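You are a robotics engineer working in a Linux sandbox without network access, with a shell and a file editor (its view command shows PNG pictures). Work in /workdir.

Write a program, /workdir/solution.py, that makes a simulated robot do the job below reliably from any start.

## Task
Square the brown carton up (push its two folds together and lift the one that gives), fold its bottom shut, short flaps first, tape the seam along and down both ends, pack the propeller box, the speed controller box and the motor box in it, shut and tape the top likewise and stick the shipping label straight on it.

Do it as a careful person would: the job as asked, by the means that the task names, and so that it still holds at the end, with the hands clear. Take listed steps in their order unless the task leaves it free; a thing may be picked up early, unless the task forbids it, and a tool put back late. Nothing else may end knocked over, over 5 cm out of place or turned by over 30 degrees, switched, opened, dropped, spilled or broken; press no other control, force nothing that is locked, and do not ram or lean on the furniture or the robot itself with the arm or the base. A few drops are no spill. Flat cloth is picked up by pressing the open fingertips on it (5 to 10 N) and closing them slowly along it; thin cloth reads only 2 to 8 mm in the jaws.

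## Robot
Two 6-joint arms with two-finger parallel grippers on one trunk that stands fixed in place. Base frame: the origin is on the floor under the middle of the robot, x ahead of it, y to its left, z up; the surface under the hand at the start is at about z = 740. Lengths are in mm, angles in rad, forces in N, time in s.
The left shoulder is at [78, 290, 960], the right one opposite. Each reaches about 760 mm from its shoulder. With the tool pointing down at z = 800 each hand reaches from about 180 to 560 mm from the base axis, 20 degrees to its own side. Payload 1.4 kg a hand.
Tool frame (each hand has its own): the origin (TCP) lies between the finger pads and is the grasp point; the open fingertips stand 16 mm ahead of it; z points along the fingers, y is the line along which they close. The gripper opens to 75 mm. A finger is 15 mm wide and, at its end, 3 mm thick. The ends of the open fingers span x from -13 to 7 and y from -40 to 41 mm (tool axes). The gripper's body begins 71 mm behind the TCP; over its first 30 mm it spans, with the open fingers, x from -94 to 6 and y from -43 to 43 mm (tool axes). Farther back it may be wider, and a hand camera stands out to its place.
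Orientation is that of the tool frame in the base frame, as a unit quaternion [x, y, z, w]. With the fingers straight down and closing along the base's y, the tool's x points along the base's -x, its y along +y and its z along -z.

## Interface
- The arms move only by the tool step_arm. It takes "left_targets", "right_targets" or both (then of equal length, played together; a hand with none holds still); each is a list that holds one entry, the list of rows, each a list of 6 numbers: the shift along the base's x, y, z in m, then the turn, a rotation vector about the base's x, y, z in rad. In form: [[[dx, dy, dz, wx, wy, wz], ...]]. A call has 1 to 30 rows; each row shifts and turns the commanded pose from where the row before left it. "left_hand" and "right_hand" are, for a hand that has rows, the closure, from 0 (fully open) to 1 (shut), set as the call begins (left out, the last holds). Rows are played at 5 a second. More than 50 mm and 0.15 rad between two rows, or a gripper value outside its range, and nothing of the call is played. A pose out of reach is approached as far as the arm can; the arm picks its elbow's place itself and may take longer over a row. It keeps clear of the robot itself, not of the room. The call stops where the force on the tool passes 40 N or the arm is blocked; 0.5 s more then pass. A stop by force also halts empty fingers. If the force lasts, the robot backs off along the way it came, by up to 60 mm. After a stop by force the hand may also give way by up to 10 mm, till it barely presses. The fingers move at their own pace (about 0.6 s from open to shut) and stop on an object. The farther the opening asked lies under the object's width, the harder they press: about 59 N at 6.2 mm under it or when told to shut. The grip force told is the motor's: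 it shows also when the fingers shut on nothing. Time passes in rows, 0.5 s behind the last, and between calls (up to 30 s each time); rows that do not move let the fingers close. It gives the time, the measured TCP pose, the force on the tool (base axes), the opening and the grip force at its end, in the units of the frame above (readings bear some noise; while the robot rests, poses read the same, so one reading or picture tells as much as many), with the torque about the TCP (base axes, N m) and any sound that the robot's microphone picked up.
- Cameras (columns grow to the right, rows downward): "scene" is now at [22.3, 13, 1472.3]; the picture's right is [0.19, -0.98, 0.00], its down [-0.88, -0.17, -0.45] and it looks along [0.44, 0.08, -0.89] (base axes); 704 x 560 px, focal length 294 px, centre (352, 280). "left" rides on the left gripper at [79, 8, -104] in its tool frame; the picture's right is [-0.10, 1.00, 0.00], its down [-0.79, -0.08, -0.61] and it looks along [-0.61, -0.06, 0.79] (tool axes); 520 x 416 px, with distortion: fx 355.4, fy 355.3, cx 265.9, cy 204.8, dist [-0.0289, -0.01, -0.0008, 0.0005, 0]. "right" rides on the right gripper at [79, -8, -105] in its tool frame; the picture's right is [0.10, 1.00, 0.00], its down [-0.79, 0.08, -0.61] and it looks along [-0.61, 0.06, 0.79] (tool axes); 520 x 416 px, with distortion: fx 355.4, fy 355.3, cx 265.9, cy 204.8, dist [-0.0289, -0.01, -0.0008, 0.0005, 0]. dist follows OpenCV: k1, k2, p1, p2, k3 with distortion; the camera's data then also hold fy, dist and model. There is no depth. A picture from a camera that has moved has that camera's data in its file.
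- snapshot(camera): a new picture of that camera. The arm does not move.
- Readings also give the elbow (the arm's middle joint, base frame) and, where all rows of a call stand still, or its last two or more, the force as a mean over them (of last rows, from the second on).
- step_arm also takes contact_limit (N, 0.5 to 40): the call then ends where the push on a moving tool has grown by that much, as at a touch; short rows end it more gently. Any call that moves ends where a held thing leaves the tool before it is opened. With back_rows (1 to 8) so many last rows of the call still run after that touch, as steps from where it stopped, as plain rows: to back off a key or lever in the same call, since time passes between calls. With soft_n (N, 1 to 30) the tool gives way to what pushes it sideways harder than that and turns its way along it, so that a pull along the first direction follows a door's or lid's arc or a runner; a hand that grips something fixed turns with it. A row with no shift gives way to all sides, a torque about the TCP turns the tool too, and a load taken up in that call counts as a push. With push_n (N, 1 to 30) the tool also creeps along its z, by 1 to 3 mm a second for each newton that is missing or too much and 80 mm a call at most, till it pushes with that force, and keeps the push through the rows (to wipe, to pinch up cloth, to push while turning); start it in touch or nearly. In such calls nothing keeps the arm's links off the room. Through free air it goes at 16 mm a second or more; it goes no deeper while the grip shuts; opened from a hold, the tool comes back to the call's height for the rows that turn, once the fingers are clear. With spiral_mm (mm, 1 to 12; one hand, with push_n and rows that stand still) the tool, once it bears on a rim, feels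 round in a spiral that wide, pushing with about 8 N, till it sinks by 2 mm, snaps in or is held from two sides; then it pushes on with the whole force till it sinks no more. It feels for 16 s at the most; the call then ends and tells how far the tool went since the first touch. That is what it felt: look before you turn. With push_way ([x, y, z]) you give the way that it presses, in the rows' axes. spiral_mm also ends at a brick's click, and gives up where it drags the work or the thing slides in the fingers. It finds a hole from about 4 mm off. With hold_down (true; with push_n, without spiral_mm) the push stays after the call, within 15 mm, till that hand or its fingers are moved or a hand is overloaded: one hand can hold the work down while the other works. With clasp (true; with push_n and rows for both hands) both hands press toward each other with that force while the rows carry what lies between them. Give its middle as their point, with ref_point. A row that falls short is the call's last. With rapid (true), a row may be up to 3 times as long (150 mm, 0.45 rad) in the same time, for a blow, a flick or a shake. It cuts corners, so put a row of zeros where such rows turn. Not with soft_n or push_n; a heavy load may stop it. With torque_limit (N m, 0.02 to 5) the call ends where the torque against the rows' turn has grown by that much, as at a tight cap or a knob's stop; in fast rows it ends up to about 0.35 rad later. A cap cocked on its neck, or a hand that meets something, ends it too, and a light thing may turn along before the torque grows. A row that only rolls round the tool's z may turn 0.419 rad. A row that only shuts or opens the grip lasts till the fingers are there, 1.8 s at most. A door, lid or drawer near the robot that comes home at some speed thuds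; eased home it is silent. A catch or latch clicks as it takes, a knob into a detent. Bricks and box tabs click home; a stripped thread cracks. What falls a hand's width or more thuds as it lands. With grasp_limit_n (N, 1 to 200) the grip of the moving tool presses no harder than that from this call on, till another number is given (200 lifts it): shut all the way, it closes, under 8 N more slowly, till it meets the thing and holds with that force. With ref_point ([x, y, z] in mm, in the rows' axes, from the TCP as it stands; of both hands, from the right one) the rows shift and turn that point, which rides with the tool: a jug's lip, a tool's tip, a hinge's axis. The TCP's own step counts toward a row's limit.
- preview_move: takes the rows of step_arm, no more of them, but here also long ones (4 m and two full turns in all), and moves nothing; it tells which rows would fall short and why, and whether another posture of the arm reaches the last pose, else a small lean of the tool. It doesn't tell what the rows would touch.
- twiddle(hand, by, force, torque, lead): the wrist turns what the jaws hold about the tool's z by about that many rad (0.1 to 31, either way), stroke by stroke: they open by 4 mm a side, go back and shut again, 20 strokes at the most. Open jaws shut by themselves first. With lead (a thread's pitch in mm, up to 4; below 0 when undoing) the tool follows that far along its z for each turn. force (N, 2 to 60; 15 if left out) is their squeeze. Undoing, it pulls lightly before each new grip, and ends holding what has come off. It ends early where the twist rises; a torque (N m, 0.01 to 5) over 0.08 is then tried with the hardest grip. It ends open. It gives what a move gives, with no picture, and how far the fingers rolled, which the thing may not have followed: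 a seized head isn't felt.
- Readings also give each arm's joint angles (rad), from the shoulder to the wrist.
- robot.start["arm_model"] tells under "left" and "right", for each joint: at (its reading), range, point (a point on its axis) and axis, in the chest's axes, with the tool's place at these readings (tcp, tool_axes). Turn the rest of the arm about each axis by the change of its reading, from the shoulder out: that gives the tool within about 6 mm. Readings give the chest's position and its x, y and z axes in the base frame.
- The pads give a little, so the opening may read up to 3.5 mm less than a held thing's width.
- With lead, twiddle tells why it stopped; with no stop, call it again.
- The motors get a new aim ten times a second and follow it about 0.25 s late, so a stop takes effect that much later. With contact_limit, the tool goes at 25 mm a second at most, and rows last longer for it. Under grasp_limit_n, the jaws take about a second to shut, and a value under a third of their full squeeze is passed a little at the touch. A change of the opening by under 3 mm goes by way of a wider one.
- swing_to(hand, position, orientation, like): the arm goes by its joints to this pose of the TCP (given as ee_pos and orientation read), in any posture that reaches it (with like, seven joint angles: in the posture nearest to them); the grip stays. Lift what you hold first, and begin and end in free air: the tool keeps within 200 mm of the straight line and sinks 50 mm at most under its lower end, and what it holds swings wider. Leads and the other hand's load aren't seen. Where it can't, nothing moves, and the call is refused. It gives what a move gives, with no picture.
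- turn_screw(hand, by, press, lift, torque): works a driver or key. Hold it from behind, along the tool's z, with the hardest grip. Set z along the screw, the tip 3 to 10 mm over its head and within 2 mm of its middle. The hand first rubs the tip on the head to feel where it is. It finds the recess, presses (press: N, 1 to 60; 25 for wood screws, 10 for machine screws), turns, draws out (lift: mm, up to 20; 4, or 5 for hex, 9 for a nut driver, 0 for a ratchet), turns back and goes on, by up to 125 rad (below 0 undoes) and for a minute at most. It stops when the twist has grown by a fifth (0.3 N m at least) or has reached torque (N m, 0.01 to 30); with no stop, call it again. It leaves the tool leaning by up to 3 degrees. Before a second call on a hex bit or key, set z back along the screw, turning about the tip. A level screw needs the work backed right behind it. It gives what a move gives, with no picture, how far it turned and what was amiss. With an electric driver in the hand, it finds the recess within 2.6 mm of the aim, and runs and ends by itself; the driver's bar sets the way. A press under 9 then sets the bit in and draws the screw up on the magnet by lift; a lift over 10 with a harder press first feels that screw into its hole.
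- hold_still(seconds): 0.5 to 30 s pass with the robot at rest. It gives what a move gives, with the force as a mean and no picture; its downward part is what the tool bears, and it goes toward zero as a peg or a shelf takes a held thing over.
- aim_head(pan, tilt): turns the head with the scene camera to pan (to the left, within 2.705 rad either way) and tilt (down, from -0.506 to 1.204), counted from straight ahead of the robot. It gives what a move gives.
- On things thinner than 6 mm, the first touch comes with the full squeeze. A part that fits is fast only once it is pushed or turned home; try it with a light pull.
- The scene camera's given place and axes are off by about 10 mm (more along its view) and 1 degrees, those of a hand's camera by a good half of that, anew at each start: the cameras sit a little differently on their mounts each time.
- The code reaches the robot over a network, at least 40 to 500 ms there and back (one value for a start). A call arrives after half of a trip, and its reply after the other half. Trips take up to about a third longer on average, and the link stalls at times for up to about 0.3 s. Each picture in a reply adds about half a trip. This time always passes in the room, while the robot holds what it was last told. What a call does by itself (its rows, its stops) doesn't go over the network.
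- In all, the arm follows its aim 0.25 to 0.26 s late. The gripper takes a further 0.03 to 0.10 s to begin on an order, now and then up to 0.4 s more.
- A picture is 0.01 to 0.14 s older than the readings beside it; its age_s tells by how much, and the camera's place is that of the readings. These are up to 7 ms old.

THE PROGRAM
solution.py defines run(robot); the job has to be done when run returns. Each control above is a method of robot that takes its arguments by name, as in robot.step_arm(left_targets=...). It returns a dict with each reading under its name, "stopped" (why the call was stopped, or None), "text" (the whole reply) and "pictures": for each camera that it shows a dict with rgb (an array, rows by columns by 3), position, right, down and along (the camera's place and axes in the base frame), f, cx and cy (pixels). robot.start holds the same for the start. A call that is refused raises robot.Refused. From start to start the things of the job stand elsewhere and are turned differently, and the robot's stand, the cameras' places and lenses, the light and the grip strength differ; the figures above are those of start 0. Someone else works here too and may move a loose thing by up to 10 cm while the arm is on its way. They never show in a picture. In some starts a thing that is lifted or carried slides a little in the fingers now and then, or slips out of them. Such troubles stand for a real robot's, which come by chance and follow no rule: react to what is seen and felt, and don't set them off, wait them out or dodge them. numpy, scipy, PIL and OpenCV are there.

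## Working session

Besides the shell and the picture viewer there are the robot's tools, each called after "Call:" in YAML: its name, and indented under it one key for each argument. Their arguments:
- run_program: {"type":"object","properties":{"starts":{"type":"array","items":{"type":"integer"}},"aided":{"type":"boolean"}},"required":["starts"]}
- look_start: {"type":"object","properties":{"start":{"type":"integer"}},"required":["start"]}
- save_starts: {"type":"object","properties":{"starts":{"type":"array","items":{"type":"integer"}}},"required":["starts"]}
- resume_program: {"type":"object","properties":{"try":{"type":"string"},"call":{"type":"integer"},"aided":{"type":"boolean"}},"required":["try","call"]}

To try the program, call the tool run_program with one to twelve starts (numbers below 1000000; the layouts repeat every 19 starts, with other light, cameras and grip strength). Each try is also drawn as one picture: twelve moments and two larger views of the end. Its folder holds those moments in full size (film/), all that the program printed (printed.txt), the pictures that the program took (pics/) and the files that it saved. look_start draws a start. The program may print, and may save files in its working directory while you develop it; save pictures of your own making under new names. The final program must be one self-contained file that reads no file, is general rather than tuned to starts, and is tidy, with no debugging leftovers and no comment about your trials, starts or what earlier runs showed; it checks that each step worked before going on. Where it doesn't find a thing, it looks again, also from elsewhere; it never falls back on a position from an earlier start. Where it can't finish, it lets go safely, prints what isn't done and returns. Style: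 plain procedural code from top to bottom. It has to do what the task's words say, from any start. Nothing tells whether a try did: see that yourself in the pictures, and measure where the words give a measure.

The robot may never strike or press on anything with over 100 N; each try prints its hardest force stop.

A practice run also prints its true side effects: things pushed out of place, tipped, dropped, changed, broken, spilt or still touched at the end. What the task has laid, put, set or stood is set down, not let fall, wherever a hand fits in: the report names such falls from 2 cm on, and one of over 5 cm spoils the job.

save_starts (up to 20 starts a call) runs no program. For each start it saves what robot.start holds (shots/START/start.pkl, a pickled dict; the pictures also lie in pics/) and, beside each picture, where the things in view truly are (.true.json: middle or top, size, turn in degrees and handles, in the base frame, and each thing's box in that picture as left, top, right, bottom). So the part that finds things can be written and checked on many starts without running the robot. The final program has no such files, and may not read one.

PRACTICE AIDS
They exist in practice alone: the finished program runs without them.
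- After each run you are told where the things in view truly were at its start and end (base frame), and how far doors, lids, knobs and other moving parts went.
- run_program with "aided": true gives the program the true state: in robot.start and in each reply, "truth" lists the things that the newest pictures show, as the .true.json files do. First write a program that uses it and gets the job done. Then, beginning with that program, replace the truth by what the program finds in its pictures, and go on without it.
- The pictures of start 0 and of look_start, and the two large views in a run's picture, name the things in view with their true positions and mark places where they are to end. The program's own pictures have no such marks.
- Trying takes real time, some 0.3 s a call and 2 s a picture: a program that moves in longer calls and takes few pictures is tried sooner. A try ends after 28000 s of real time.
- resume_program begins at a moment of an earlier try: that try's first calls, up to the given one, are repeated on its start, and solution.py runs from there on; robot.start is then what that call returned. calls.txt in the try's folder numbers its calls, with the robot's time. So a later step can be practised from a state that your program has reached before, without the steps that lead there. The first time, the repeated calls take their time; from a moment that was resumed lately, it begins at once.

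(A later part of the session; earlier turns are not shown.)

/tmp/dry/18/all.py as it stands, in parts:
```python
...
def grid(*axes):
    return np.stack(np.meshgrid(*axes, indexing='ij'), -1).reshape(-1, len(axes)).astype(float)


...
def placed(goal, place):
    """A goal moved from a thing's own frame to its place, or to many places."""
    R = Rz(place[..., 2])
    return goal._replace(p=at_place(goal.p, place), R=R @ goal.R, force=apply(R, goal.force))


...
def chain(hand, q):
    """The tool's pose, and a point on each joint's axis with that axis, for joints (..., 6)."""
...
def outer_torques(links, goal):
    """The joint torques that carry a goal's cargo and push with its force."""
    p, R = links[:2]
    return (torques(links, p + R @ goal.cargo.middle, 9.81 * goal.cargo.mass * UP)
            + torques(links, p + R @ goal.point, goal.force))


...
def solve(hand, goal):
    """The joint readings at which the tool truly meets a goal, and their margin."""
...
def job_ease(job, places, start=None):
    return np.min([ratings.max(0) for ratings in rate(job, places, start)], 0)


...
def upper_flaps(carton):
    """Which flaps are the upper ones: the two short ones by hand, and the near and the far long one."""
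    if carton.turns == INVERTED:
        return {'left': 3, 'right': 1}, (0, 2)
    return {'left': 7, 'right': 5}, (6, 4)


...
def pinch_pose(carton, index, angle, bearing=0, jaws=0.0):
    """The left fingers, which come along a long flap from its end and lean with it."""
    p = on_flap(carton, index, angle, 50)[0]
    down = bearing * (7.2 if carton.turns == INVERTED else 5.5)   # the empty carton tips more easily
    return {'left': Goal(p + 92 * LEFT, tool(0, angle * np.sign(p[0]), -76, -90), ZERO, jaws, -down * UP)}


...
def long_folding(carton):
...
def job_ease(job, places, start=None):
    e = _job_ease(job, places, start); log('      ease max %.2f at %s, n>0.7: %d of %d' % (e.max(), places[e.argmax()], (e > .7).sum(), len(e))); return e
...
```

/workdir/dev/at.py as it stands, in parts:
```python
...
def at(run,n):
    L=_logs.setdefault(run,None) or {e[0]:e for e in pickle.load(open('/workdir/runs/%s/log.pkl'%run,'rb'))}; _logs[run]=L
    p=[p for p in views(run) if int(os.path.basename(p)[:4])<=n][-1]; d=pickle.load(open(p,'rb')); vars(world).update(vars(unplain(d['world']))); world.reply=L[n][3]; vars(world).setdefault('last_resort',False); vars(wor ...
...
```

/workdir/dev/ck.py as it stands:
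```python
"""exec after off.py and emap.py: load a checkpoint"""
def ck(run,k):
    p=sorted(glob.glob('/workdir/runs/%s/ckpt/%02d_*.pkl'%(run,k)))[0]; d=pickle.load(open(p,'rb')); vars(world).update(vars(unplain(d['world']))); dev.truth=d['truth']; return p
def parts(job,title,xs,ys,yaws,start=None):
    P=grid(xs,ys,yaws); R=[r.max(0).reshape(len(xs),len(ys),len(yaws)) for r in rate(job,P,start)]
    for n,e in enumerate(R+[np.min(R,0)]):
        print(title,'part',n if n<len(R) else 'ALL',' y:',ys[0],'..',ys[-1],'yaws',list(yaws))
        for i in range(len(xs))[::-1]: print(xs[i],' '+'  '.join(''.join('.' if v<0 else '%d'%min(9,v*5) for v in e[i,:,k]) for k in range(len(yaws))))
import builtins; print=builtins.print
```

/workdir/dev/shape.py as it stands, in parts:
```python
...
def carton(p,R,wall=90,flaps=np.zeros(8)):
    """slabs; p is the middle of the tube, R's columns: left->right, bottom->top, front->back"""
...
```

View /tmp/blk.png

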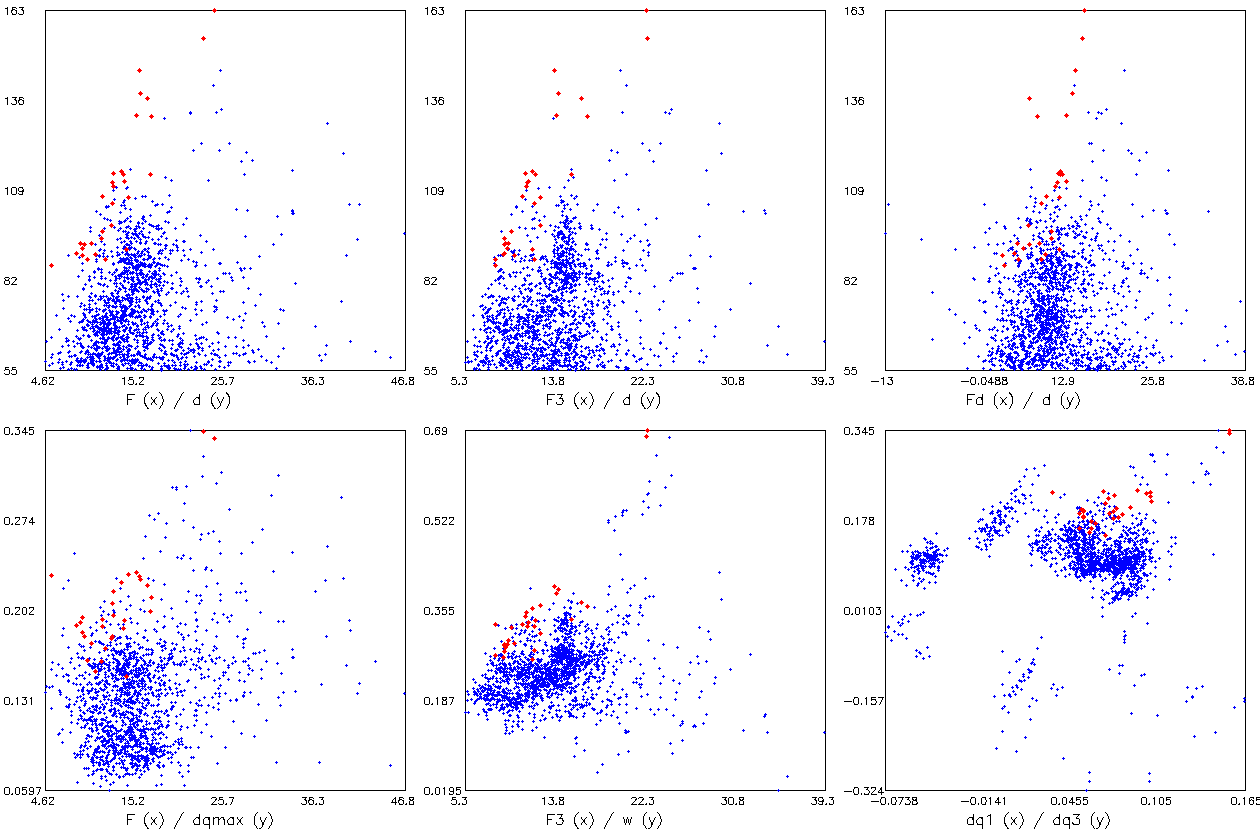

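```bash
cd /workdir && cat > /tmp/n8.py <<'E'
exec(open('/workdir/dev/at.py').read())
import sys
def print(*a): sys.stdout.write(' '.join(map(str,a))+'\n')
at('064_start124',228)
for turns in (INVERTED,UPRIGHT):
  c=world.carton._replace(turns=turns,flaps=np.array([0,86,0,86,0,0,0,0.]) if turns==INVERTED else np.array([90,90,90,90,0,86,0,86.]))
  for yaw in (-10,2,14):
    print('turns',turns,'yaw',yaw,' excess(give-5F)/ease; rows x, cols y')
    ys=range(-310,-89,20)
    print('    ',*['%8d'%y for y in ys])
    for x in range(335,426,15):
        P=grid([x],ys,[yaw]); ex=np.zeros(len(P))
        for index in upper_flaps(c)[1]:
            for a in (0,24,48,72):
                g=placed(pinch_pose(c,index,a,1)['left'],P); q=solve('left',g)[0]
                aims=q+outer_torques(chain('left',q),g)/STIFFNESS
                ex=np.maximum(ex,norm(chain('left',aims)[0]-chain('left',q)[0],axis=1)-5*norm(g.force,axis=1))
        e=job_ease(long_folding(c),P)
        print('%4d'%x,*['%4.0f/%.1f'%(a,max(b,0)) for a,b in zip(ex,e)])
E
python3 /tmp/n8.py
```

```text
turns 1 yaw -10  excess(give-5F)/ease; rows x, cols y
         -310     -290     -270     -250     -230     -210     -190     -170     -150     -130     -110      -90
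 335   50/1.2   47/1.2   44/1.2   41/1.2   38/1.2   35/1.2   31/1.1   28/0.8   25/0.6   21/0.3   18/0.1   14/0.1
 350   51/1.2   47/1.2   44/1.2   41/1.2   38/1.2   35/1.2   32/1.0   28/0.7   25/0.5   21/0.2   18/0.0   14/0.0
 365   51/1.2   48/1.2   45/1.2   42/1.2   38/1.2   35/1.1   32/0.9   28/0.6   25/0.4   22/0.2   18/0.0   14/0.0
 380   52/0.7   48/1.2   45/1.2   42/1.2   39/1.2   35/1.0   32/0.7   29/0.5   25/0.3   22/0.0   18/0.0   15/0.0
 395   52/0.1   49/0.7   46/1.2   42/1.2   39/1.1   36/0.9   33/0.6   29/0.4   26/0.2   22/0.0   19/0.0   16/0.0
 410   53/0.0   49/0.0   46/0.6   43/1.2   40/1.0   36/0.8   33/0.5   30/0.3   26/0.2   23/0.0   20/0.0   16/0.0
 425   53/0.0   50/0.0   47/0.0   43/0.5   40/0.9   37/0.7   34/0.4   30/0.3   27/0.0   24/0.0   20/0.0   17/0.0
turns 1 yaw 2  excess(give-5F)/ease; rows x, cols y
         -310     -290     -270     -250     -230     -210     -190     -170     -150     -130     -110      -90
 335   53/1.2   50/1.2   48/1.2   46/1.2   43/1.2   41/1.2   38/1.2   36/1.2   33/1.2   30/1.2   27/0.9   24/0.7
 350   54/1.2   51/1.2   49/1.2   46/1.2   44/1.2   41/1.2   39/1.2   36/1.2   33/1.0   30/0.7   27/0.5   24/0.2
 365   55/1.2   52/1.2   50/1.2   47/1.2   44/1.2   42/1.2   39/1.2   36/1.2   34/0.6   31/0.0   27/0.0   24/0.0
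 380   56/1.2   53/1.2   50/1.2   48/1.2   45/1.2   42/1.2   40/1.2   37/1.1   34/0.7   31/0.0   28/0.0   24/0.0
 395   56/1.2   54/1.2   51/1.2   48/1.2   46/1.2   43/1.2   40/1.2   37/0.5   34/0.2   31/0.0   28/0.0   25/0.0
 410   57/1.2   55/1.2   52/1.2   49/1.2   46/1.2   44/1.2   41/1.2   38/0.5   35/0.0   32/0.0   29/0.0   25/0.0
 425   58/1.2   56/1.2   53/1.2   50/1.2   47/1.2   44/1.2   41/1.2   39/0.7   36/0.0   32/0.0   29/0.0   26/0.0
turns 1 yaw 14  excess(give-5F)/ease; rows x, cols y
         -310     -290     -270     -250     -230     -210     -190     -170     -150     -130     -110      -90
 335   50/1.2   48/1.2   47/1.2   45/1.2   43/1.2   41/1.2   40/1.1   38/1.1   36/0.9   34/0.6   33/0.2   31/0.0
 350   51/1.2   50/1.2   48/1.2   46/1.2   44/1.2   42/1.2   40/1.2   39/1.2   37/1.1   35/0.8   33/0.5   31/0.2
 365   53/1.2   51/1.2   49/1.2   47/1.2   45/1.2   43/1.2   41/1.2   39/1.2   37/1.1   35/0.9   33/0.7   31/0.4
 380   54/1.2   52/1.2   50/1.2   48/1.2   46/1.2   44/1.2   42/1.2   40/1.1   38/0.4   36/0.2   34/0.0   32/0.0
 395   55/1.2   53/1.2   51/1.2   49/1.2   47/1.2   45/1.2   43/1.2   41/1.1   39/0.1   37/0.0   35/0.0   32/0.0
 410   56/1.2   54/1.2   52/1.2   50/1.2   48/1.2   46/1.2   44/1.1   42/0.6   40/0.2   38/0.0   36/0.0   33/0.0
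 425   58/1.2   56/1.2   53/1.2   51/1.2   49/1.2   47/1.2   45/0.9   43/0.0   41/0.0   39/0.0   36/0.0   34/0.0
turns 3 yaw -10  excess(give-5F)/ease; rows x, cols y
         -310     -290     -270     -250     -230     -210     -190     -170     -150     -130     -110      -90
 335   37/0.7   34/0.5   32/0.0   29/0.0   27/0.0   24/0.0   22/0.0   19/0.0   16/0.0   14/0.0   11/0.0    8/0.0
 350   37/0.7   35/0.4   32/0.0   30/0.0   27/0.0   25/0.0   22/0.0   19/0.0   17/0.0   14/0.2   11/0.1    8/0.1
 365   38/0.7   35/0.6   33/0.0   30/0.0   28/0.0   25/0.0   22/0.0   20/0.0   17/0.0   14/0.1   11/0.1    9/0.1
 380   38/0.7   36/0.7   33/0.0   30/0.0   28/0.0   25/0.0   23/0.0   20/0.0   17/0.0   15/0.0   12/0.0    9/0.0
 395   39/0.8   36/0.7   33/0.1   31/0.0   28/0.0   26/0.0   23/0.0   20/0.0   18/0.0   15/0.0   12/0.0   10/0.0
 410   39/0.1   37/0.6   34/0.2   31/0.0   29/0.0   26/0.0   24/0.0   21/0.0   18/0.0   16/0.0   13/0.0   10/0.0
 425   40/0.0   37/0.1   35/0.2   32/0.0   29/0.0   27/0.0   24/0.0   21/0.0   19/0.0   16/0.0   14/0.0   11/0.0
turns 3 yaw 2  excess(give-5F)/ease; rows x, cols y
         -310     -290     -270     -250     -230     -210     -190     -170     -150     -130     -110      -90
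 335   39/0.9   37/0.8   35/0.4   33/0.2   31/0.1   29/0.0   27/0.0   24/0.0   22/0.0   20/0.0   17/0.0   15/0.0
 350   40/0.7   37/0.5   35/0.0   33/0.0   31/0.0   29/0.0   27/0.1   25/0.0   23/0.0   20/0.0   18/0.0   15/0.0
 365   40/0.7   38/0.6   36/0.0   34/0.0   32/0.0   30/0.0   28/0.0   25/0.0   23/0.0   21/0.0   18/0.0   15/0.0
 380   41/0.5   39/0.0   37/0.0   35/0.0   32/0.0   30/0.0   28/0.0   26/0.0   23/0.0   21/0.0   18/0.0   16/0.0
 395   42/0.4   40/0.0   37/0.0   35/0.0   33/0.0   31/0.0   29/0.0   26/0.0   24/0.1   21/0.0   19/0.0   16/0.0
 410   43/0.6   40/0.0   38/0.0   36/0.0   34/0.0   31/0.0   29/0.0   27/0.0   24/0.0   22/0.0   19/0.0   17/0.0
 425   43/0.7   41/0.0   39/0.0   37/0.0   34/0.0   32/0.0   30/0.0   27/0.0   25/0.0   23/0.0   20/0.0   17/0.0
turns 3 yaw 14  excess(give-5F)/ease; rows x, cols y
         -310     -290     -270     -250     -230     -210     -190     -170     -150     -130     -110      -90
 335   37/0.0   35/0.0   34/0.0   32/0.0   31/0.0   29/0.0   28/0.0   26/0.0   24/0.0   23/0.0   21/0.0   19/0.0
 350   38/0.0   36/0.0   35/0.0   33/0.0   32/0.0   30/0.0   28/0.0   27/0.0   25/0.0   23/0.0   21/0.0   20/0.0
 365   39/0.6   37/0.6   36/0.5   34/0.4   32/0.3   31/0.2   29/0.0   27/0.0   26/0.0   24/0.0   22/0.0   20/0.0
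 380   40/1.2   38/0.7   36/0.5   35/0.3   33/0.1   31/0.1   30/0.0   28/0.0   26/0.0   25/0.0   23/0.0   21/0.0
 395   41/0.9   39/0.2   37/0.0   36/0.0   34/0.0   32/0.0   31/0.3   29/0.0   27/0.0   25/0.0   24/0.0   22/0.0
 410   42/0.7   40/0.1   38/0.0   37/0.0   35/0.0   33/0.0   31/0.0   30/0.1   28/0.0   26/0.0   24/0.0   22/0.0
 425   43/0.3   41/0.1   39/0.0   38/0.0   36/0.0   34/0.0   32/0.0   31/0.0   29/0.0   27/0.0   25/0.0   23/0.0
```

```bash
cd /workdir && cat src/k_taping.py
```

```text
# ------------------------------------------------------------------ taping

TAPING_GRASP = gun_grasp(15, 180)
GUN_UPRIGHT = np.array([[0, 0, -1], [0, -1, 0], [-1, 0, 0.0]])
HOLD_DOWN = 11.0


def top_of(carton):
    return carton_slabs(carton)[:4, :, 2].max() + CARD / 2


def roller_goal(carton, along, height, tilt, push=0, down=0):
    """The gun's roller so far along the seam and over the top, with its handle tilted ahead."""
    held = holding('tape gun', TAPING_GRASP)
    return held._replace(p=np.array([0, along, top_of(carton) + height]), R=Rx(-tilt) @ GUN_UPRIGHT @ held.R,
                         point=(GUN_ROLLER + GUN_HEIGHT * UP - held.p) @ held.R,
                         force=push * LEFT - down * UP)


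def straddle_goal(carton, angle, down=0, push=0):
    """The left fingers, one on each long flap, as those stand at an angle."""
    height = top_of(carton) + 7.5 * sin(42) + 55 * cos(angle) + CARD / 2 * (sin(angle) - 1)
    jaws = min(2 * (71.8 - 55 * sin(angle) + CARD / 2 * cos(angle)), 75)
    return Goal(np.array([0, 65, height]), tool(0, 0, -42, -90), TIP, jaws, push * LEFT - down * UP)


def steady_goal(carton, down=0, push=0):
    """The left fingers on the far edge of the top, out of the gun's way."""
    return Goal(np.array([58, 60, top_of(carton)]), tool(-140, 50), HEEL, 0.0, push * LEFT - down * UP)


def taping(carton):
    def pose(left, *roller):
        return {'left': left, 'right': roller_goal(carton, *roller)}
    first, second = straddle_goal(carton, 90, HOLD_DOWN), steady_goal(carton, HOLD_DOWN)
    return [{None: [pose(second, 117, -45, 56, -5.5), pose(first, -117, -52, -25, 5.5),
                    pose(second, 150, -30, 45), pose(second, 117, -45, 32, -4),
                    pose(backed(straddle_goal(carton, 36), 0, 50), -145, 30, -15),
                    pose(first, -135, -52, -25), pose(first, -40, 10, 0, 1, 7),
                    pose(backed(second, 0, 40), -40, 10, 0, 1, 7), pose(second, 30, 10, 20, 1, 7),
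                    pose(second, 88, 10, 50, 0, 7), {'body': carton_body(carton)}]}]


def ready_gun():
    """Lay the gun where it is out of the way and can be taken up for taping."""
    for tries in range(6):
        seek('tape gun')
        easy = grasp_ease('tape gun', 'right', TAPING_GRASP, world.places['tape gun'][None])[0]
        if easy > (0.25 if tries else 0.5):
            return
        round_carton = carton_body(world.carton) + [*world.carton.place[:2], 0, 100]
        if not put_aside('tape gun', round_carton) and easy <= 0.25:
            drag_gun()
    raise Trouble('the tape gun cannot be taken up')


def roll(*stops, **options):
    work(*[{'right': roller_goal(world.carton, *stop)} for stop in stops], **options)


def hold(*goals, **options):
    work(*[{'left': goal} for goal in goals], **options)


def check_roller(stretch):
    """The roller has kept to its track, and tape has been heard to come off the roll on this stretch."""
    if 'rip' in world.heard:
        world.taped.add(stretch)
    across, along, height = lag('right')
    if max(abs(across), abs(height), along, -along / 2) > 16:   # the soft arm may let it run ahead
        raise Trouble('the roller has left its track on the ' + stretch)
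    if stretch not in world.taped:
        raise Trouble('the tape does not stick to the ' + stretch)
    world.heard = []


def hold_flaps_down():
    """Press both long flaps shut with the left fingers, while the gun waits at the right end."""
    carton = world.carton
    flaps = list(upper_flaps(carton)[1])
    first = max(carton.flaps[flaps].min(), 36)
    approach({'left': backed(straddle_goal(carton, first), 0, 50),
              'right': roller_goal(carton, -145, 30, -15)})
    hold(backed(straddle_goal(carton, first), 0, 15), rest=2)
    settle('left', within=3)
    hold(backed(straddle_goal(carton, first), 0, 3), rest=2)
    world.maybe = [with_flaps(carton, flaps, 90)]
    for angle in (45, 55, 65, 75, 90):
        if angle > first or angle == 90:
            hold(straddle_goal(carton, angle, HOLD_DOWN * sin(angle)), step=6, rest=2)
            if norm(lag('left')) > 30:
                raise Trouble('a finger has missed its flap')
    if abs(lag('left')[2]) > 10:
        raise Trouble('the long flaps do not lie shut')


def tape_right_end():
    carton = world.carton
    roll((-135, -52, -25), step=12, rest=3)
    settle('right')
    roll((-118, -52, -25), step=5)
    world.heard = []
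    work(*[{'left': straddle_goal(carton, 90, HOLD_DOWN, push),
            'right': roller_goal(carton, -117, -52, -25, press)}
           for push, press in ((0, 2), (-2.5, 5.5))], rest=3)
    roll((-117, -15, -25, 5.5), step=5, rest=2)
    check_roller('right end')
    work({'left': straddle_goal(carton, 90, HOLD_DOWN), 'right': roller_goal(carton, -117, -13, -25, 1)})


def tape_along_seam():
    """Start the tape on the top, where it then holds the flaps; move the left hand aside and roll on."""
    carton = world.carton
    roll((-119, 8, -22), (-116, 24, -18), (-93, 22, -12), step=4, rest=2)
    settle('right')
    if lag('right')[1] > 6:
        raise Trouble('the roller does not get onto the top')
    roll((-93, 11, -12), (-93, 10, -12, 0.5, 2), (-93, 10, -12, 1, 7), step=4, rest=3)
    roll((-70, 10, -5, 1, 7), (-40, 10, 0, 1, 7), step=5, rest=2)
    check_roller('seam')

    hold(straddle_goal(carton, 90), rest=2)
    hold(backed(straddle_goal(carton, 90), 30, 25), step=6)
    world.carton, world.maybe = world.maybe[0], [carton]
    travel(left=placed(backed(steady_goal(carton), 0, 40), carton.place))
    hold(backed(steady_goal(carton), 0, 1), step=8, rest=2)
    hold(steady_goal(carton, HOLD_DOWN), rest=2)
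    roll((-10, 10, 8, 1, 7), (30, 10, 20, 1, 7), (60, 10, 35, 1, 7), (88, 10, 50, 0, 7),
         step=5, turn=3, rest=2)
    check_roller('seam')


def tape_left_end():
    """Roll down the end, and tilt the gun back until its blade cuts the tape."""
    carton = world.carton
    world.arms['right'].trim = np.zeros(6)
    roll((92, 10, 52, 0, 1), (112, 14, 55), (123, 6, 56), (121, -10, 56), step=4, rest=2)
    settle('right')
    world.heard = []
    work(*[{'left': steady_goal(carton, HOLD_DOWN, push),
            'right': roller_goal(carton, 117, -10, 56, press, 0.5)}
           for push, press in ((0, -2), (2.5, -5.5))], rest=3)
    roll((117, -45, 56, -5.5, 0.5), step=4, rest=2)
    check_roller('left end')
    for tilt in (48, 40, 32, 26):
        if 'snap' not in world.heard:
            roll((117, -45, tilt, -4), turn=2.3, rest=2)
    if 'snap' not in world.heard:
        raise Trouble('the tape is not cut')
    work({'left': steady_goal(carton, HOLD_DOWN), 'right': roller_goal(carton, 121, -45, 38)})
    roll((150, -30, 45), step=8)
    hold(steady_goal(carton), backed(steady_goal(carton), 20, 40), step=8)
    park(left=5)
    roll((150, 50, 40))


def check_tape(view):
    """All along the seam, the top has to be of a deeper colour than on both sides of it."""
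    carton = world.carton

    def colour(xs, ys):
        uv = project(view, at_place(grid(xs, ys, [top_of(carton)]), carton.place)).astype(np.float32)
        red, _, blue = cv2.remap(view.image, uv[None], None, cv2.INTER_LINEAR)[0].mean(0)
        return red / blue

    for along in range(-98, 98, 14):
        ys = np.arange(along, along + 14)
        if colour(np.arange(-14, 15), ys) < 1.35 * colour(np.r_[-60:-34, 34:60], ys):
            raise Trouble('the tape does not cover the whole seam')


def tape_seam():
    bend_long_flaps()
    ready_gun()
    arrange(taping, TAPING_PLACES)
    seek('tape gun')
    pick('tape gun', 'right', TAPING_GRASP)
    hold_flaps_down()
    tape_right_end()
    tape_along_seam()
    tape_left_end()
    put('tape gun', 'right', *world.arms['right'].taken)
    check_tape(survey())
    world.taped = set()


# ------------------------------------------------------------------ packing

# For each box, in the order of packing: its middle across and along the carton, how far ahead of
# it and how deep the fingertips hold it, and the hand's pitch and lean. The hand with its camera
# is nearly as long as the carton and the wrist has to clear the far flap, which leaves little choice.
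STOWAGE = {'propeller box': (40, 0, 10, 14, 5, 19),
           'speed controller box': (-18, -59, 22, 12, -18, -2),
           'motor box': (-21, 18, -13, 12, 0, -6)}
BETWEEN_ARMS = grid((280, 340), (40, 110), [TABLE], [65])


def stowing_grasp(name, yaw):
    ahead, depth, pitch = STOWAGE[name][2:5]
    return box_grasp(name, yaw, pitch, ahead, depth)


def stow_goal(name, way_round, height=0):
    """A box in the hand, so high over its place in the carton."""
    across, along, _, _, _, lean = STOWAGE[name]
    held = holding(name, stowing_grasp(name, 0))
    lean = np.interp(height, (110, 180), (lean, max(lean, 10)))
    R = Ry(-lean) @ Rz(90 * way_round)
    floor = TABLE + 2 * CARD + BOXES[name][1] / 2 * abs(sin(lean))
    p = [across, way_round * along, floor] + R @ (held.p - TABLE * UP)
    p[0] -= across * min(height / 160, 1)
    return held._replace(p=p + height * UP, R=R @ held.R)


def packing(carton):
    """The stowage may be turned end for end, until the first box is in."""
    ways_round = [world.way_round] if world.packed else [-1, 1]
    walls = carton_slabs(carton._replace(place=ZERO))
    return [{way_round: [{'right': stow_goal(name, way_round, height), 'walls': walls}
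                         for name in STOWAGE if name not in world.packed for height in (0, 110, 180)]
             for way_round in ways_round}, {None: [{'body': carton_body(carton)}]}]


def lies_in_carton(name, view):
    """Whether a view down into the carton shows a box's colour there."""
    inside = silhouette(view, [carton_slabs(world.carton)[:4].reshape(-1, 3)])
    seen = cv2.erode((shows(view, BOX_COLOURS[name]) & inside).astype(np.uint8), np.ones((3, 3))).sum()
    world.quality = seen / inside.sum()
    return seen > 0.002 * inside.sum()


def stowing_ease(name, places):
    """The ease of taking a box from some places as it has to be held for stowing, by grasp and place."""
    return np.array([grasp_ease(name, 'right', stowing_grasp(name, yaw), places) for yaw in box_yaws(name)])


def take_for_stowing(name):
    """Pick a box up with the right hand; if need be, first lay it out for that between the arms."""
    for tries in range(7):
        seek(name)
        easy = stowing_ease(name, world.places[name][None])[:, 0]
        if easy.max() > (0.25 if tries else 0.5):
            return pick(name, 'right', stowing_grasp(name, box_yaws(name)[easy.argmax()]))
        spots = spots_for(name)
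        worth = np.clip(stowing_ease(name, spots).max(0) - 0.35, 0, 0.8)
        if not relocate(name, spots, worth, least=0.5) and easy.max() <= 0.25:
            others = [other for other in loose_things() if other != name and apart(BETWEEN_ARMS, other) < 0]
            if not (any(put_aside(other, BETWEEN_ARMS) for other in others) or relocate(name, spots, worth)):
                break
    raise Trouble('the %s is out of reach' % name)


def pack_box(name):
    world.way_round = way_round = arrange(packing, PACKING_PLACES)[0]
    take_for_stowing(name)

    jaws = BOXES[name][1] + 8
    approach({'right': stow_goal(name, way_round, 180)})
    settle('right', within=3)
    check_hold('right')
    work(*[{'right': stow_goal(name, way_round, height)} for height in (160, 110, 40)], step=12)
    let_go('right', placed(stow_goal(name, way_round), world.carton.place), jaws)
    world.packed = world.packed + [name]
    work(*[{'right': stow_goal(name, way_round, height)._replace(jaws=jaws, cargo=NOTHING)}
           for height in (40, 110, 160, 180)], step=15, rest=3)
    if not lies_in_carton(name, take('right')):
        world.packed = world.packed[:-1]
        raise Trouble('the %s is not in the carton' % name)
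    survey()


def pack():
    if world.carton.place[1] > PACKING_PLACES[:, 1].max() + 15:
        carry(packing, PACKING_PLACES)
    for name in STOWAGE:
        if name not in world.packed:
            pack_box(name)


# ------------------------------------------------------------------ labelling

def label_goal(style, height=2, jaws=0.0):
    """The fingers at the label's near end, in a frame that lies at that end and runs along it."""
    yaw, pitch, roll = style
    return Goal(np.array([16.0, 0, height]), tool(yaw, pitch, 0, roll), TIP, jaws)


def with_label(goal):
    spheres = np.array([[ahead, 0, 0] for ahead in (25, 60)]) @ goal.R + TIP
    return goal._replace(cargo=Cargo('label', 0.0, 0.0, ZERO, np.c_[spheres, [30, 30]]))


def peeling(style):
    """Up to the label, round its end, and up and back with it; about the feeder's place."""
    goal = shifted(label_goal(style, jaws=30.0), LABEL_END)
    return [shifted(goal, [-45, 0, 50]), shifted(goal, [-34, 0, 0]), goal] + [
        shifted(goal, by, jaws=0.0) for by in ([-4, 0, 13], [-14, 0, 38], [-29, 0, 68], [-45, 0, 105])]


def label_place(hand, side):
    """Where the label's near end is to lie: lengthwise on the top, beside the seam."""
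    return np.array([side * 31, -SIDE[hand] * 50, SIDE[hand] * 90])


def laying_pose(carton, style, height=6):
    hand, grasp, side, _ = style
    goal = label_goal(grasp, top_of(carton) + height)
    return {hand: placed(with_label(goal) if height > 20 else goal, label_place(hand, side))}


def pressing_pose(carton, style, along, across=0, height=0, down=0):
    hand, _, side, (yaw, pitch) = style
    R = tool(yaw, pitch)
    p = np.array([along, across, top_of(carton) + tip_depth(R, UP) + height])
    return {OTHER[hand]: placed(Goal(p, R, TIP, 0.0, -down * UP), label_place(hand, side))}


def label_grasps():
    """The few best ways to take the label off the feeder, or the way in which it is held."""
    if world.label_grasp:
        return [world.label_grasp]
    grasps = [(hand, (yaw, pitch, roll)) for hand in HANDS for yaw in (0, -25, 25) for pitch in (60, 48)
              for roll in (90, -90)]
    eases = [ease([{hand: goal} for goal in peeling(grasp)], world.places['label feeder'][None],
                  obstacles('label feeder', 'carton'))[0] for hand, grasp in grasps]
    scores = [min(easy, 1) - abs(grasp[0]) / 100 - (60 - grasp[1]) / 50
              for easy, (hand, grasp) in zip(eases, grasps)]
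    return [grasps[i] for i in np.argsort(scores)[::-1][:3] if scores[i] > max(scores) - 0.35]


def labelling(carton):
    grasps = label_grasps()
    styles = [(hand, grasp, side, press) for hand, grasp in grasps for side in (1, -1)
              for press in ((150, 25), (-150, 25), (-100, 25), (100, 25))]
    at_feeder = room_of([{hand: goal} for hand, grasp in grasps for goal in peeling(grasp)[:3]],
                        world.places['label feeder'])
    return [{style: [{**laying_pose(carton, style), **pressing_pose(carton, style, 76, down=5)},
                     laying_pose(carton, style, 80), pressing_pose(carton, style, 10, height=40),
                     hovering(laying_pose(carton, style), 70)] for style in styles},
            {None: [{'body': carton_body(carton), 'walls': carton_slabs(carton._replace(place=ZERO)),
                     'clear of': at_feeder + [0, 0, 0, 10]}]}]


def white_share(view, solid):
    marks = whiteness(view)[silhouette(view, [solid])]
    return (marks > 0).sum() / max((marks != 0).sum(), 1)


def take_label():
    """Pinch the label where it stands out from the feeder, and peel it off."""
    seek('label feeder')
    hand, grasp = arrange(labelling, LABELLING_PLACES)[0][:2]
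    seek('label feeder')
    place = world.places['label feeder']
    way = [placed(goal, place) for goal in peeling(grasp)]
    travel(**{hand: way[0]})
    seen = find(take('scene'), 'label feeder', place, least=0.15)
    if seen is not None and norm(seen[:2] - place[:2]) > 25:
        raise Trouble('the feeder has been moved')
    move(rest=2, **{hand: way[1]})
    settle(hand)
    move(step=8, rest=3, **{hand: way[2]})
    if norm(lag(hand)) > 10:
        raise Trouble('the fingers do not get to the label')
    grip(hand, 10.0, 7)   # gently at first, as the label is stiff where it leaves the feeder
    move(rest=4, **{hand: shifted(way[2], 5 * UP, jaws=0.0)})
    move(step=5, **{hand: way[3:-1] + [with_label(way[-1])]})
    world.label_grasp = hand, grasp
    if white_share(survey(), at_place(LABEL, place)) > 0.5:
        world.label_grasp = None
        move(**{hand: world.arms[hand].goal._replace(jaws=30.0, cargo=NOTHING)})
        raise Trouble('the label is still on the feeder')


def lay_label():
    """Lower the label onto the top, pin its far end with the other hand, and let go of it."""
    carton = world.carton
    world.label_style = style = best_styles(labelling(carton), carton.place)[0][0]
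    hand = style[0]
    approach(laying_pose(carton, style, 80))
    work(laying_pose(carton, style, 40), rest=2)
    settle(hand)
    work(laying_pose(carton, style), step=5, rest=2)
    travel(**{OTHER[hand]: placed(pressing_pose(carton, style, 76, height=40)[OTHER[hand]], carton.place)})
    work(pressing_pose(carton, style, 76), step=8, rest=2)
    work(pressing_pose(carton, style, 76, down=5), rest=3)
    goal = world.arms[hand].goal._replace(jaws=15.0, cargo=NOTHING)
    back = Rz(carton.place[2]) @ (-SIDE[hand] * LEFT)
    move(rest=3, **{hand: shifted(goal, 6 * UP)})
    move(step=5, **{hand: [shifted(goal, 6 * UP + 25 * back), shifted(goal, 40 * UP + 60 * back)]})
    work(pressing_pose(carton, style, 76), pressing_pose(carton, style, 76, height=40))
    survey()


def label_on_carton(view):
    """Where the label's near end lies on the carton's top, and how it is turned there."""
    carton, (hand, _, side, _) = world.carton, world.label_style
    shape = block((0, 100), (-30, 30), [top_of(carton)])

    def laid(place):
        return at_place(at_place(shape, place), carton.place)
    score = scorer(view, whiteness(view), laid(label_place(hand, side)), 50)
    place = climb(lambda place: score([laid(place)]), label_place(hand, side), (8, 8, 6))[0]
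    if white_share(view, laid(place)) < 0.7:
        raise Trouble('the label does not lie on the top')
    return place


def press_label():
    """Press the label down in its middle and at its corners, and check that it lies straight."""
    carton, style = world.carton, world.label_style
    approach(pressing_pose(carton, style, 45, height=40))
    for along, across in ((45, 0), (88, -18), (88, 18), (12, -18), (12, 18)):
        work(*[pressing_pose(carton, style, along, across, height, down)
               for height, down in ((12, 0), (0, 0), (0, 5), (0, 5), (0, 5), (0, 0), (12, 0))], step=8)
    work(pressing_pose(carton, style, 12, 18, 50))
    if abs(wrap(label_on_carton(survey())[2], 90)) > 8:
        raise Trouble('the label is not straight')
```

```bash
cd /workdir && cat src/f_finding.py src/g_looking.py; grep -n "PRINT\|STEP" runs/064_start125/out.txt | cut -c1-200 | tail -12; awk '/STEP 6/{f=1} f' runs/064_start125/out.txt | cut -c1-200 | grep -v "ease max" | tail -60 | head -70
```

```text
# ------------------------------------------------------------------ finding the things

def looks_of(name):
    """A thing's colour, its parts of that colour, its white parts, and how it may be turned."""
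    if name in BOXES:
        length, width, height = BOXES[name]
        xs, ys, top = (-length / 2, length / 2), (-width / 2, width / 2), TABLE + height
        parts = [block(xs, (-0.1 * width, ys[1]), [top]), block(xs, ys, (top - height / 4, top))]
        parts += [block([x], ys, (TABLE, top)) for x in xs]
        stripe = block(xs, (-0.43 * width, -0.1 * width), [top])
        return BOX_COLOURS[name], parts, [stripe], range(-180, 180, 15)
    if name == 'tape gun':
        hub = disc((39, 9), 36, [GUN_HEIGHT + 24])
        handle = block((-152, -22), (-26.5, -6.5), (GUN_HEIGHT - 14, GUN_HEIGHT + 15))
        return 'red', [hub, handle], [], range(-180, 180, 12)
    if name == 'label feeder':
        return 'slate', [FEEDER], [LABEL], range(-75, 76, 15)
    return 'drawn', DRAWINGS, [], range(-40, 41, 8)


def brown_things(without):
    """The things of the carton's colour, as boxes."""
    solids = list(carton_slabs(world.carton)) if world.carton and without != 'carton' else []
    for name, parts in (('tape gun', GUN_SOLIDS[1:] + GUN_HEIGHT * UP), ('leaflet', np.array(DRAWINGS))):
        if name in world.places and name != without:
            solids += list(at_place(parts, world.places[name]))
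    return solids


def without_print(view, layer):
    size = 5 if view.camera == 'scene' else 9
    return cv2.morphologyEx(layer, cv2.MORPH_CLOSE, np.ones((size, size)))


def whiteness(view):
    """Evidence for white paper, which is brighter than the table around it."""
    level = (np.clip(view.image.max(2), 0, 2) * 127).astype(np.uint8)
    around = cv2.medianBlur(level, 61 if view.camera == 'scene' else 181) / 127
    white = without_print(view, view.image.min(2)) > 1.08 * around
    return np.where(view.hidden | view.glare, 0, np.where(white, 1, -1)).astype(np.float32)


def find(view, name, near=None, least=0.35):
    """Where a thing is in a view, or None if it is not seen well enough; in doubt it has stayed near."""
    colour, parts, whites, yaws = looks_of(name)
    distance = np.inf if near is None or view.camera == 'scene' else norm(np.r_[near[:2], TABLE] - view.p)
    covers = [slab for slab in (carton_slabs(world.carton) if world.carton else ())
              if norm(slab.mean(0) - view.p) < distance - 30]
    marks = evidence(view, colour, brown_things(name) if colour == 'drawn' else (), covers)
    white = whiteness(view) if whites else 0 * marks
    if name in BOXES:
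        marks, white = without_print(view, marks), np.maximum(white, -0.3)

    def laid(place):
        return [at_place(part, place) for part in parts], [at_place(part, place) for part in whites]

    def area(place):
        solids, holes = laid(place)
        size = scorer(view, np.maximum(marks, ~view.glare), np.vstack(solids), 12)
        return size(solids, holes) + 0.25 * size(holes)

    def doubt(place):
        return pull and pull * min(norm(place[:2] - near[:2]) / 25, 1)

    def fit(starts, reach, steps):
        around = np.vstack([at_place(np.vstack(parts), place) for place in starts])
        coloured, blank = scorer(view, marks, around, reach), scorer(view, white, around, reach)

        def score(place):
            solids, holes = laid(place)
            return coloured(solids, holes) + (0.5 * blank(holes) if whites else 0) - doubt(place)
        return [climb(score, start, steps, 4) for start in sorted(starts, key=score)[-4:]]

    anchors = [part.mean(0) for part in parts]
    pull = 0.18 * area(near) if distance < np.inf else 0
    fits = [] if near is None else fit([near], 60, (12, 12, 6))
    for patches in zip(*[blobs(view, marks, anchor[2], 4 if name == 'leaflet' else 2) for anchor in anchors]):
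        fits += fit([np.r_[middle - (Rz(yaw) @ anchor)[:2], yaw]
                     for middle, anchor in zip(patches, anchors) for yaw in yaws], 30, (6, 6, 6))
    if not fits:
        return None
    place, score = fit([max(fits, key=lambda found: found[1])[0]], 12, (2, 2, 1))[0]
    score += doubt(place)
    world.quality = score / max(area(place), 1)
    return np.r_[place[:2], wrap(place[2])] if score > max(least * area(place), 30) else None


def shift_carton(view, marks, belief):
    """The carton moved, with its shape as believed, to where it best fits a view; and its score."""
    shape = carton_slabs(belief._replace(place=ZERO))
    starts = [belief.place]
    for middle in blobs(view, marks, shape[..., 2].mean(), 1):
        starts += [np.r_[middle, belief.place[2] + turn] for turn in range(-45, 46, 15)]
    patch = scorer(view, marks, np.vstack([at_place(shape, start) for start in starts]), 60, 300)

    def score(place):
        return patch(at_place(shape, place)) - 0.1 * norm(place - belief.place)
    fits = [climb(score, start, (12, 12, 6), 4) for start in (belief.place, max(starts, key=score))]
    place, best = max(fits, key=lambda found: found[1])
    return belief._replace(place=place), best


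def find_carton(view, beliefs):
    """The carton's place and shape in a view, from the shapes that it may have; or None."""
    marks = evidence(view, 'card', brown_things('carton'))
    belief = max((shift_carton(view, marks, belief) for belief in beliefs), key=lambda found: found[1])[0]
    half_open = np.abs(belief.flaps - 45) < 38
    spread = np.r_[30, 30, 15, 10 if belief.wall > 4 else 0.3, np.where(half_open, 10, 2)]
    patch = scorer(view, marks, carton_slabs(belief), 40)

    def shaped(x):
        x = x * spread
        return Carton(belief.place + x[:3], belief.turns, belief.wall + x[3], belief.flaps + x[4:])

    x, score = climb(lambda x: patch(carton_slabs(shaped(x))) - 4 * x @ x, np.zeros(12),
                     [0.15] * 3 + [1] * 9, 3)
    for reach in (4, 2):
        edges = card_edges(view, carton_slabs(shaped(x)), reach)
        x = least_squares(lambda x: np.r_[x, 0.7 * softened(edge_misses(edges, carton_slabs(shaped(x))))],
                          x, max_nfev=8).x
    area = silhouette(view, carton_slabs(shaped(x))).sum()
    world.quality = score / max(area, 1), len(edges.uv), edges.sought
    return shaped(x) if score > 0.4 * area and len(edges.uv) > 15 else None


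# ------------------------------------------------------------------ looking

def lookouts(target):
    """Views of the table from the head, with the arms drawn aside, and then from the hands."""
    for left, right in ((5, 30), (12, 80), (-8, 10), (35, 55)):
        park(left=left, right=right)
        yield take('scene')
    for hand in HANDS:
        if not world.arms[hand].goal.cargo.name:
            for goal in spread_views(hand, target, 3):
                travel(rest=4, **{hand: goal})
                yield take(hand)
            park()


def seek(name):
    """Look for a thing until it is found."""
    near = world.places.get(name)
    for view in lookouts(np.r_[(400, -100) if near is None else near[:2], TABLE]):
        place = find(view, name, near)
        if place is not None:
            world.places[name] = place
            return
    raise Trouble('the %s is not to be seen' % name)


def has_moved(place, before, period=360):
    return norm(place[:2] - before[:2]) > 12 or abs(wrap(place[2] - before[2], period)) > 8


def survey():
    """Find the carton afresh, and with it the other things that are in view; gives that view."""
    for view in lookouts(np.r_[world.carton.place[:2], TABLE + 60]):
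        carton = find_carton(view, [world.carton] + world.maybe)
        if carton:
            break
    else:
        raise Trouble('the carton is not to be seen')
    world.carton, world.maybe = carton, []
    for name in loose_things() + ['label feeder']:
        place = find(view, name, world.places[name])
        if place is not None and has_moved(place, world.places[name], 90):
            world.places[name] = place
    return view


def make_sure_of_carton():
    """Check, with the hands close by, that the carton is still where it was seen."""
    view = take('scene')
    carton = shift_carton(view, evidence(view, 'card', brown_things('carton')), world.carton)[0]
    if has_moved(carton.place, world.carton.place):
        world.carton = carton
        raise Trouble('the carton has moved')


def take_stock():
    """Find all the things, and learn from the flat carton how the arms and cameras are off."""
    world.reply = world.robot.aim_head(pan=-0.3, tilt=1.08)
    world.carton = None
    seek('tape gun')
    world.carton = Carton(np.array([400.0, -200.0, 0.0]), FLAT, 2.0, np.zeros(8))
    for view in lookouts(np.r_[world.carton.place[:2], TABLE]):
        carton = find_carton(view, [world.carton])
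        if carton and view.camera == 'scene':
            world.carton = world.carton._replace(place=carton.place)
            break
    else:
        raise Trouble('the carton is not to be seen')
    for name in ('leaflet', 'label feeder', *BOXES):
        seek(name)

    views = [view]
    for hand in HANDS:
        for goal in spread_views(hand, np.r_[world.carton.place[:2], TABLE], 12):
            travel(rest=4, **{hand: goal})
            views.append(take(hand))
        park()
    make_sure_of_carton()
    errors, misses = fit_errors(views)
    if np.median(np.concatenate(misses)) > 0.8:
        raise Trouble('the views of the carton do not agree')
    world.head_errors = errors['scene']
    for hand in HANDS:
        world.arms[hand].errors = errors[hand]
        adopt(hand)

    world.carton = world.carton._replace(place=world.carton.place + errors['carton'])
    for name in list(world.places):
        seek(name)

    # The table is trusted to reach as far to the front as the things do, and well past the gun.
    corners = obstacles('leaflet')[len(FIXTURES):].reshape(-1, 3)
    world.front, world.right = max(corners[:, 0].min(), 190), min(world.places['tape gun'][1] - 290, -750)
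45:STEP 1 make room cpu 16
82:STEP 2 square the carton up cpu 45
160:STEP 3 stand it on its head cpu 68
223:STEP 4 fold the short bottom flaps cpu 85
247:STEP 5 fold the long bottom flaps cpu 87
289:STEP 6 tape the bottom cpu 91
345:PRINT tape the bottom: stopped in row 10 (right hand): the held thing left the tool; the commanded pose is now the measured one
389:PRINT tape the bottom: what is seen makes no sense (cannot reshape array of size 0 into shape (0,39,newaxis,3))
410:PRINT tape the bottom: what is seen makes no sense (cannot reshape array of size 0 into shape (0,39,newaxis,3))
431:PRINT tape the bottom: what is seen makes no sense (cannot reshape array of size 0 into shape (0,39,newaxis,3))
452:PRINT tape the bottom: what is seen makes no sense (cannot reshape array of size 0 into shape (0,39,newaxis,3))
473:PRINT tape the bottom: what is seen makes no sense (cannot reshape array of size 0 into shape (0,39,newaxis,3))
 291  644 park l [ 329.  324. 1000.] e [-0.4 -1.2 -2.1] [-0.5  0.3  0.3] F [-0.2  0.1  1.2] w75
 291  644 park r [ 294. -435. 1000.] e [ 0.6  1.7 -1.7] [0.3 0.1 0.2] F [-0.6 -0.5  1.1] w75
 294    FIND scene tape gun None q -0.38 err None
 294    SEEN T1 [ 409.  -155.8   40.5] wall 89 flaps [90 86 90 86  2  0 -1  0] q 0.6137953735297308
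        TRUE T1 [ 420.1 -150.6   41. ] wall 89 flaps [50 88 50 89  2  0 -1  0] known 11111100 res 0.8 err [-11.1  -5.2  -0.5]
 295    FIND scene tape gun None q -0.38 err None
 296  650 park r [ 107. -566. 1000.] e [-2.6 -4.2  3.5] [-1.1  0.3 -0.1] F [ 1.2  0.2 -1.8] w75
 296  650 park l [ 324.  356. 1000.] e [ 0.4 -1.9 -1.6] [-0.3  0.  -0.2] F [-0.4  0.7  1.2] w75
 297    FIND scene tape gun None q -0.39 err None
 298  654 park l [ 327.  262. 1000.] e [-0.5  1.3 -1.9] [-0.2  0.1 -0.1] F [-0.4 -1.   0.8] w75
 298  654 park r [ 326. -347. 1000.] e [-4.2  3.1 -3.7] [0.3 0.5 0.2] F [-0.4 -1.1  2.2] w75
 299    FIND scene tape gun None q 0.02 err None
 300  656 park r [ 215. -521. 1000.] e [-2.5 -2.2 -3.4] [ 0.3  0.5 -0.4] F [1.1 1.3 1.9] w75
 300  656 park l [ 281.  455. 1000.] e [ 0.6  1.4 -0.4] [ 0.4  0.  -0.2] F [-0.2 -0.2  0.4] w75
 301    FIND scene tape gun None q -0.37 err None
PRINT tape the bottom: what is seen makes no sense (cannot reshape array of size 0 into shape (0,39,newaxis,3))
 301  >> withdraw
 302  658 withdraw l [ 282.  456. 1000.] e [0.  0.8 0. ] [0.2 0.  0.1] F [-0.  -0.1  0. ] w75
 303  660 withdraw l [ 271.  449. 1068.] e [-0.1  0.5 -0.5] [0.2 0.  0.2] F [-0.1 -0.1  0.4] w75
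 304  662 withdraw r [ 213. -524.  997.] e [-0.8 -1.1  0. ] [-0.2  0.1 -0.1] F [ 0.4  0.4 -0. ] w75
 305  664 withdraw r [ 206. -513. 1066.] e [-1.3  0.9 -1.8] [ 0.1  0.3 -0.2] F [-0.   0.2  1. ] w75
 306  667 park l [ 329.  324. 1000.] e [ 1.5 -0.1 -0.4] [-0.4 -0.2  0.1] F [-0.2 -0.4  0.2] w75
 306  667 park r [ 294. -435. 1000.] e [ 1.1 -0.9  1.2] [ 0.1 -0.2 -0.3] F [ 0.3  0.3 -0.7] w75
 309    FIND scene tape gun None q -0.37 err None
 309    SEEN T1 [ 409.  -155.8   40.5] wall 89 flaps [90 86 90 86  2  0 -1  0] q 0.6145305450462896
        TRUE T1 [ 420.1 -150.6   41. ] wall 89 flaps [50 88 50 89  2  0 -1  0] known 11111100 res 0.8 err [-11.1  -5.2  -0.5]
 310    FIND scene tape gun None q -0.38 err None
 311  673 park r [ 107. -566. 1000.] e [ 0.2 -4.6  4.2] [-1.4 -0.1 -0.3] F [ 0.   0.1 -2. ] w75
 311  673 park l [ 324.  356. 1000.] e [ 0.8 -1.6 -1.1] [-0.3 -0.1 -0.4] F [-0.4  0.5  0.8] w75
 312    FIND scene tape gun None q -0.39 err None
 313  676 park l [ 327.  262. 1000.] e [-0.9 -0.9 -2.7] [-0.3  0.3 -0. ] F [-0.3  0.2  1.6] w75
 313  676 park r [ 326. -347. 1000.] e [-4.9  0.7 -1.3] [ 0.1 -0.1  0.3] F [0.1 0.3 0.3] w75
 314    FIND scene tape gun None q 0.04 err None
 315  679 park r [ 215. -521. 1000.] e [ 0.6 -0.7 -0.9] [-0.4  0.2 -0.2] F [-0.6  0.1  0.7] w75
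 315  679 park l [ 281.  455. 1000.] e [ 1.4  0.9 -0.7] [ 0.4  0.1 -0.1] F [-0.5  0.2  0.6] w75
 316    FIND scene tape gun None q -0.37 err None
PRINT tape the bottom: what is seen makes no sense (cannot reshape array of size 0 into shape (0,39,newaxis,3))
 316  >> withdraw
 317  681 withdraw l [283. 456. 999.] e [-0.  0.  0.] [0. 0. 0.] F [ 0. -0. -0.] w75
 318  683 withdraw l [ 272.  448. 1068.] e [ 0.5  0.5 -0.3] [0.2 0.1 0. ] F [-0.2  0.1  0.2] w75
 319  685 withdraw r [ 216. -522.  999.] e [ 0.2 -0.4  0.5] [-0.1 -0.1 -0. ] F [ 0.  -0.  -0.3] w75
 320  687 withdraw r [ 208. -511. 1067.] e [-0.8 -0.2 -0.2] [ 0.1  0.3 -0.3] F [0.2 0.  0.1] w75
 321  689 park l [ 329.  324. 1000.] e [ 0.1 -0.8 -2.3] [-0.2  0.2  0. ] F [-0.3  0.3  1.5] w75
 321  689 park r [ 294. -435. 1000.] e [0.7 0.9 0.1] [ 0.1 -0.1  0.1] F [-0.2 -0.3  0. ] w75
 324    FIND scene tape gun None q -0.38 err None
 324    SEEN T1 [ 408.9 -155.7   40.5] wall 89 flaps [90 86 90 86  2 -1 -1  0] q 0.6167943424113095
        TRUE T1 [ 420.1 -150.6   41. ] wall 89 flaps [50 88 50 89  2  0 -1  0] known 11111100 res 0.8 err [-11.2  -5.1  -0.5]
 325    FIND scene tape gun None q -0.38 err None
 326  695 park r [ 107. -566. 1000.] e [-0.4 -6.   4.5] [-1.5 -0.1 -0.5] F [ 0.5  0.2 -2.1] w75
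 326  695 park l [ 324.  356. 1000.] e [ 0.  -0.9 -2.1] [-0.3  0.1 -0.3] F [-0.3  0.1  1.3] w75
 327    FIND scene tape gun None q -0.38 err None
 328  699 park l [ 327.  262. 1000.] e [-1.3 -0.5 -3.2] [-0.2  0.4  0. ] F [-0.3  0.2  1.9] w75
 328  699 park r [ 326. -347. 1000.] e [-2.3  3.3  0.2] [ 0.3 -0.5  0.4] F [-0.3 -1.1 -0.1] w75
 329    FIND scene tape gun None q 0.04 err None
 330  702 park r [ 215. -521. 1000.] e [-1.  -3.8 -0.1] [-0.6 -0.1 -0. ] F [0.9 1.1 0.2] w75
 330  702 park l [ 281.  455. 1000.] e [ 0.2  2.  -0.5] [ 0.4  0.  -0.2] F [ 0.  -0.5  0.4] w75
 331    FIND scene tape gun None q -0.39 err None
PRINT tape the bottom: what is seen makes no sense (cannot reshape array of size 0 into shape (0,39,newaxis,3))
ABORTED
END time 702 calls 331 cpu 114
```

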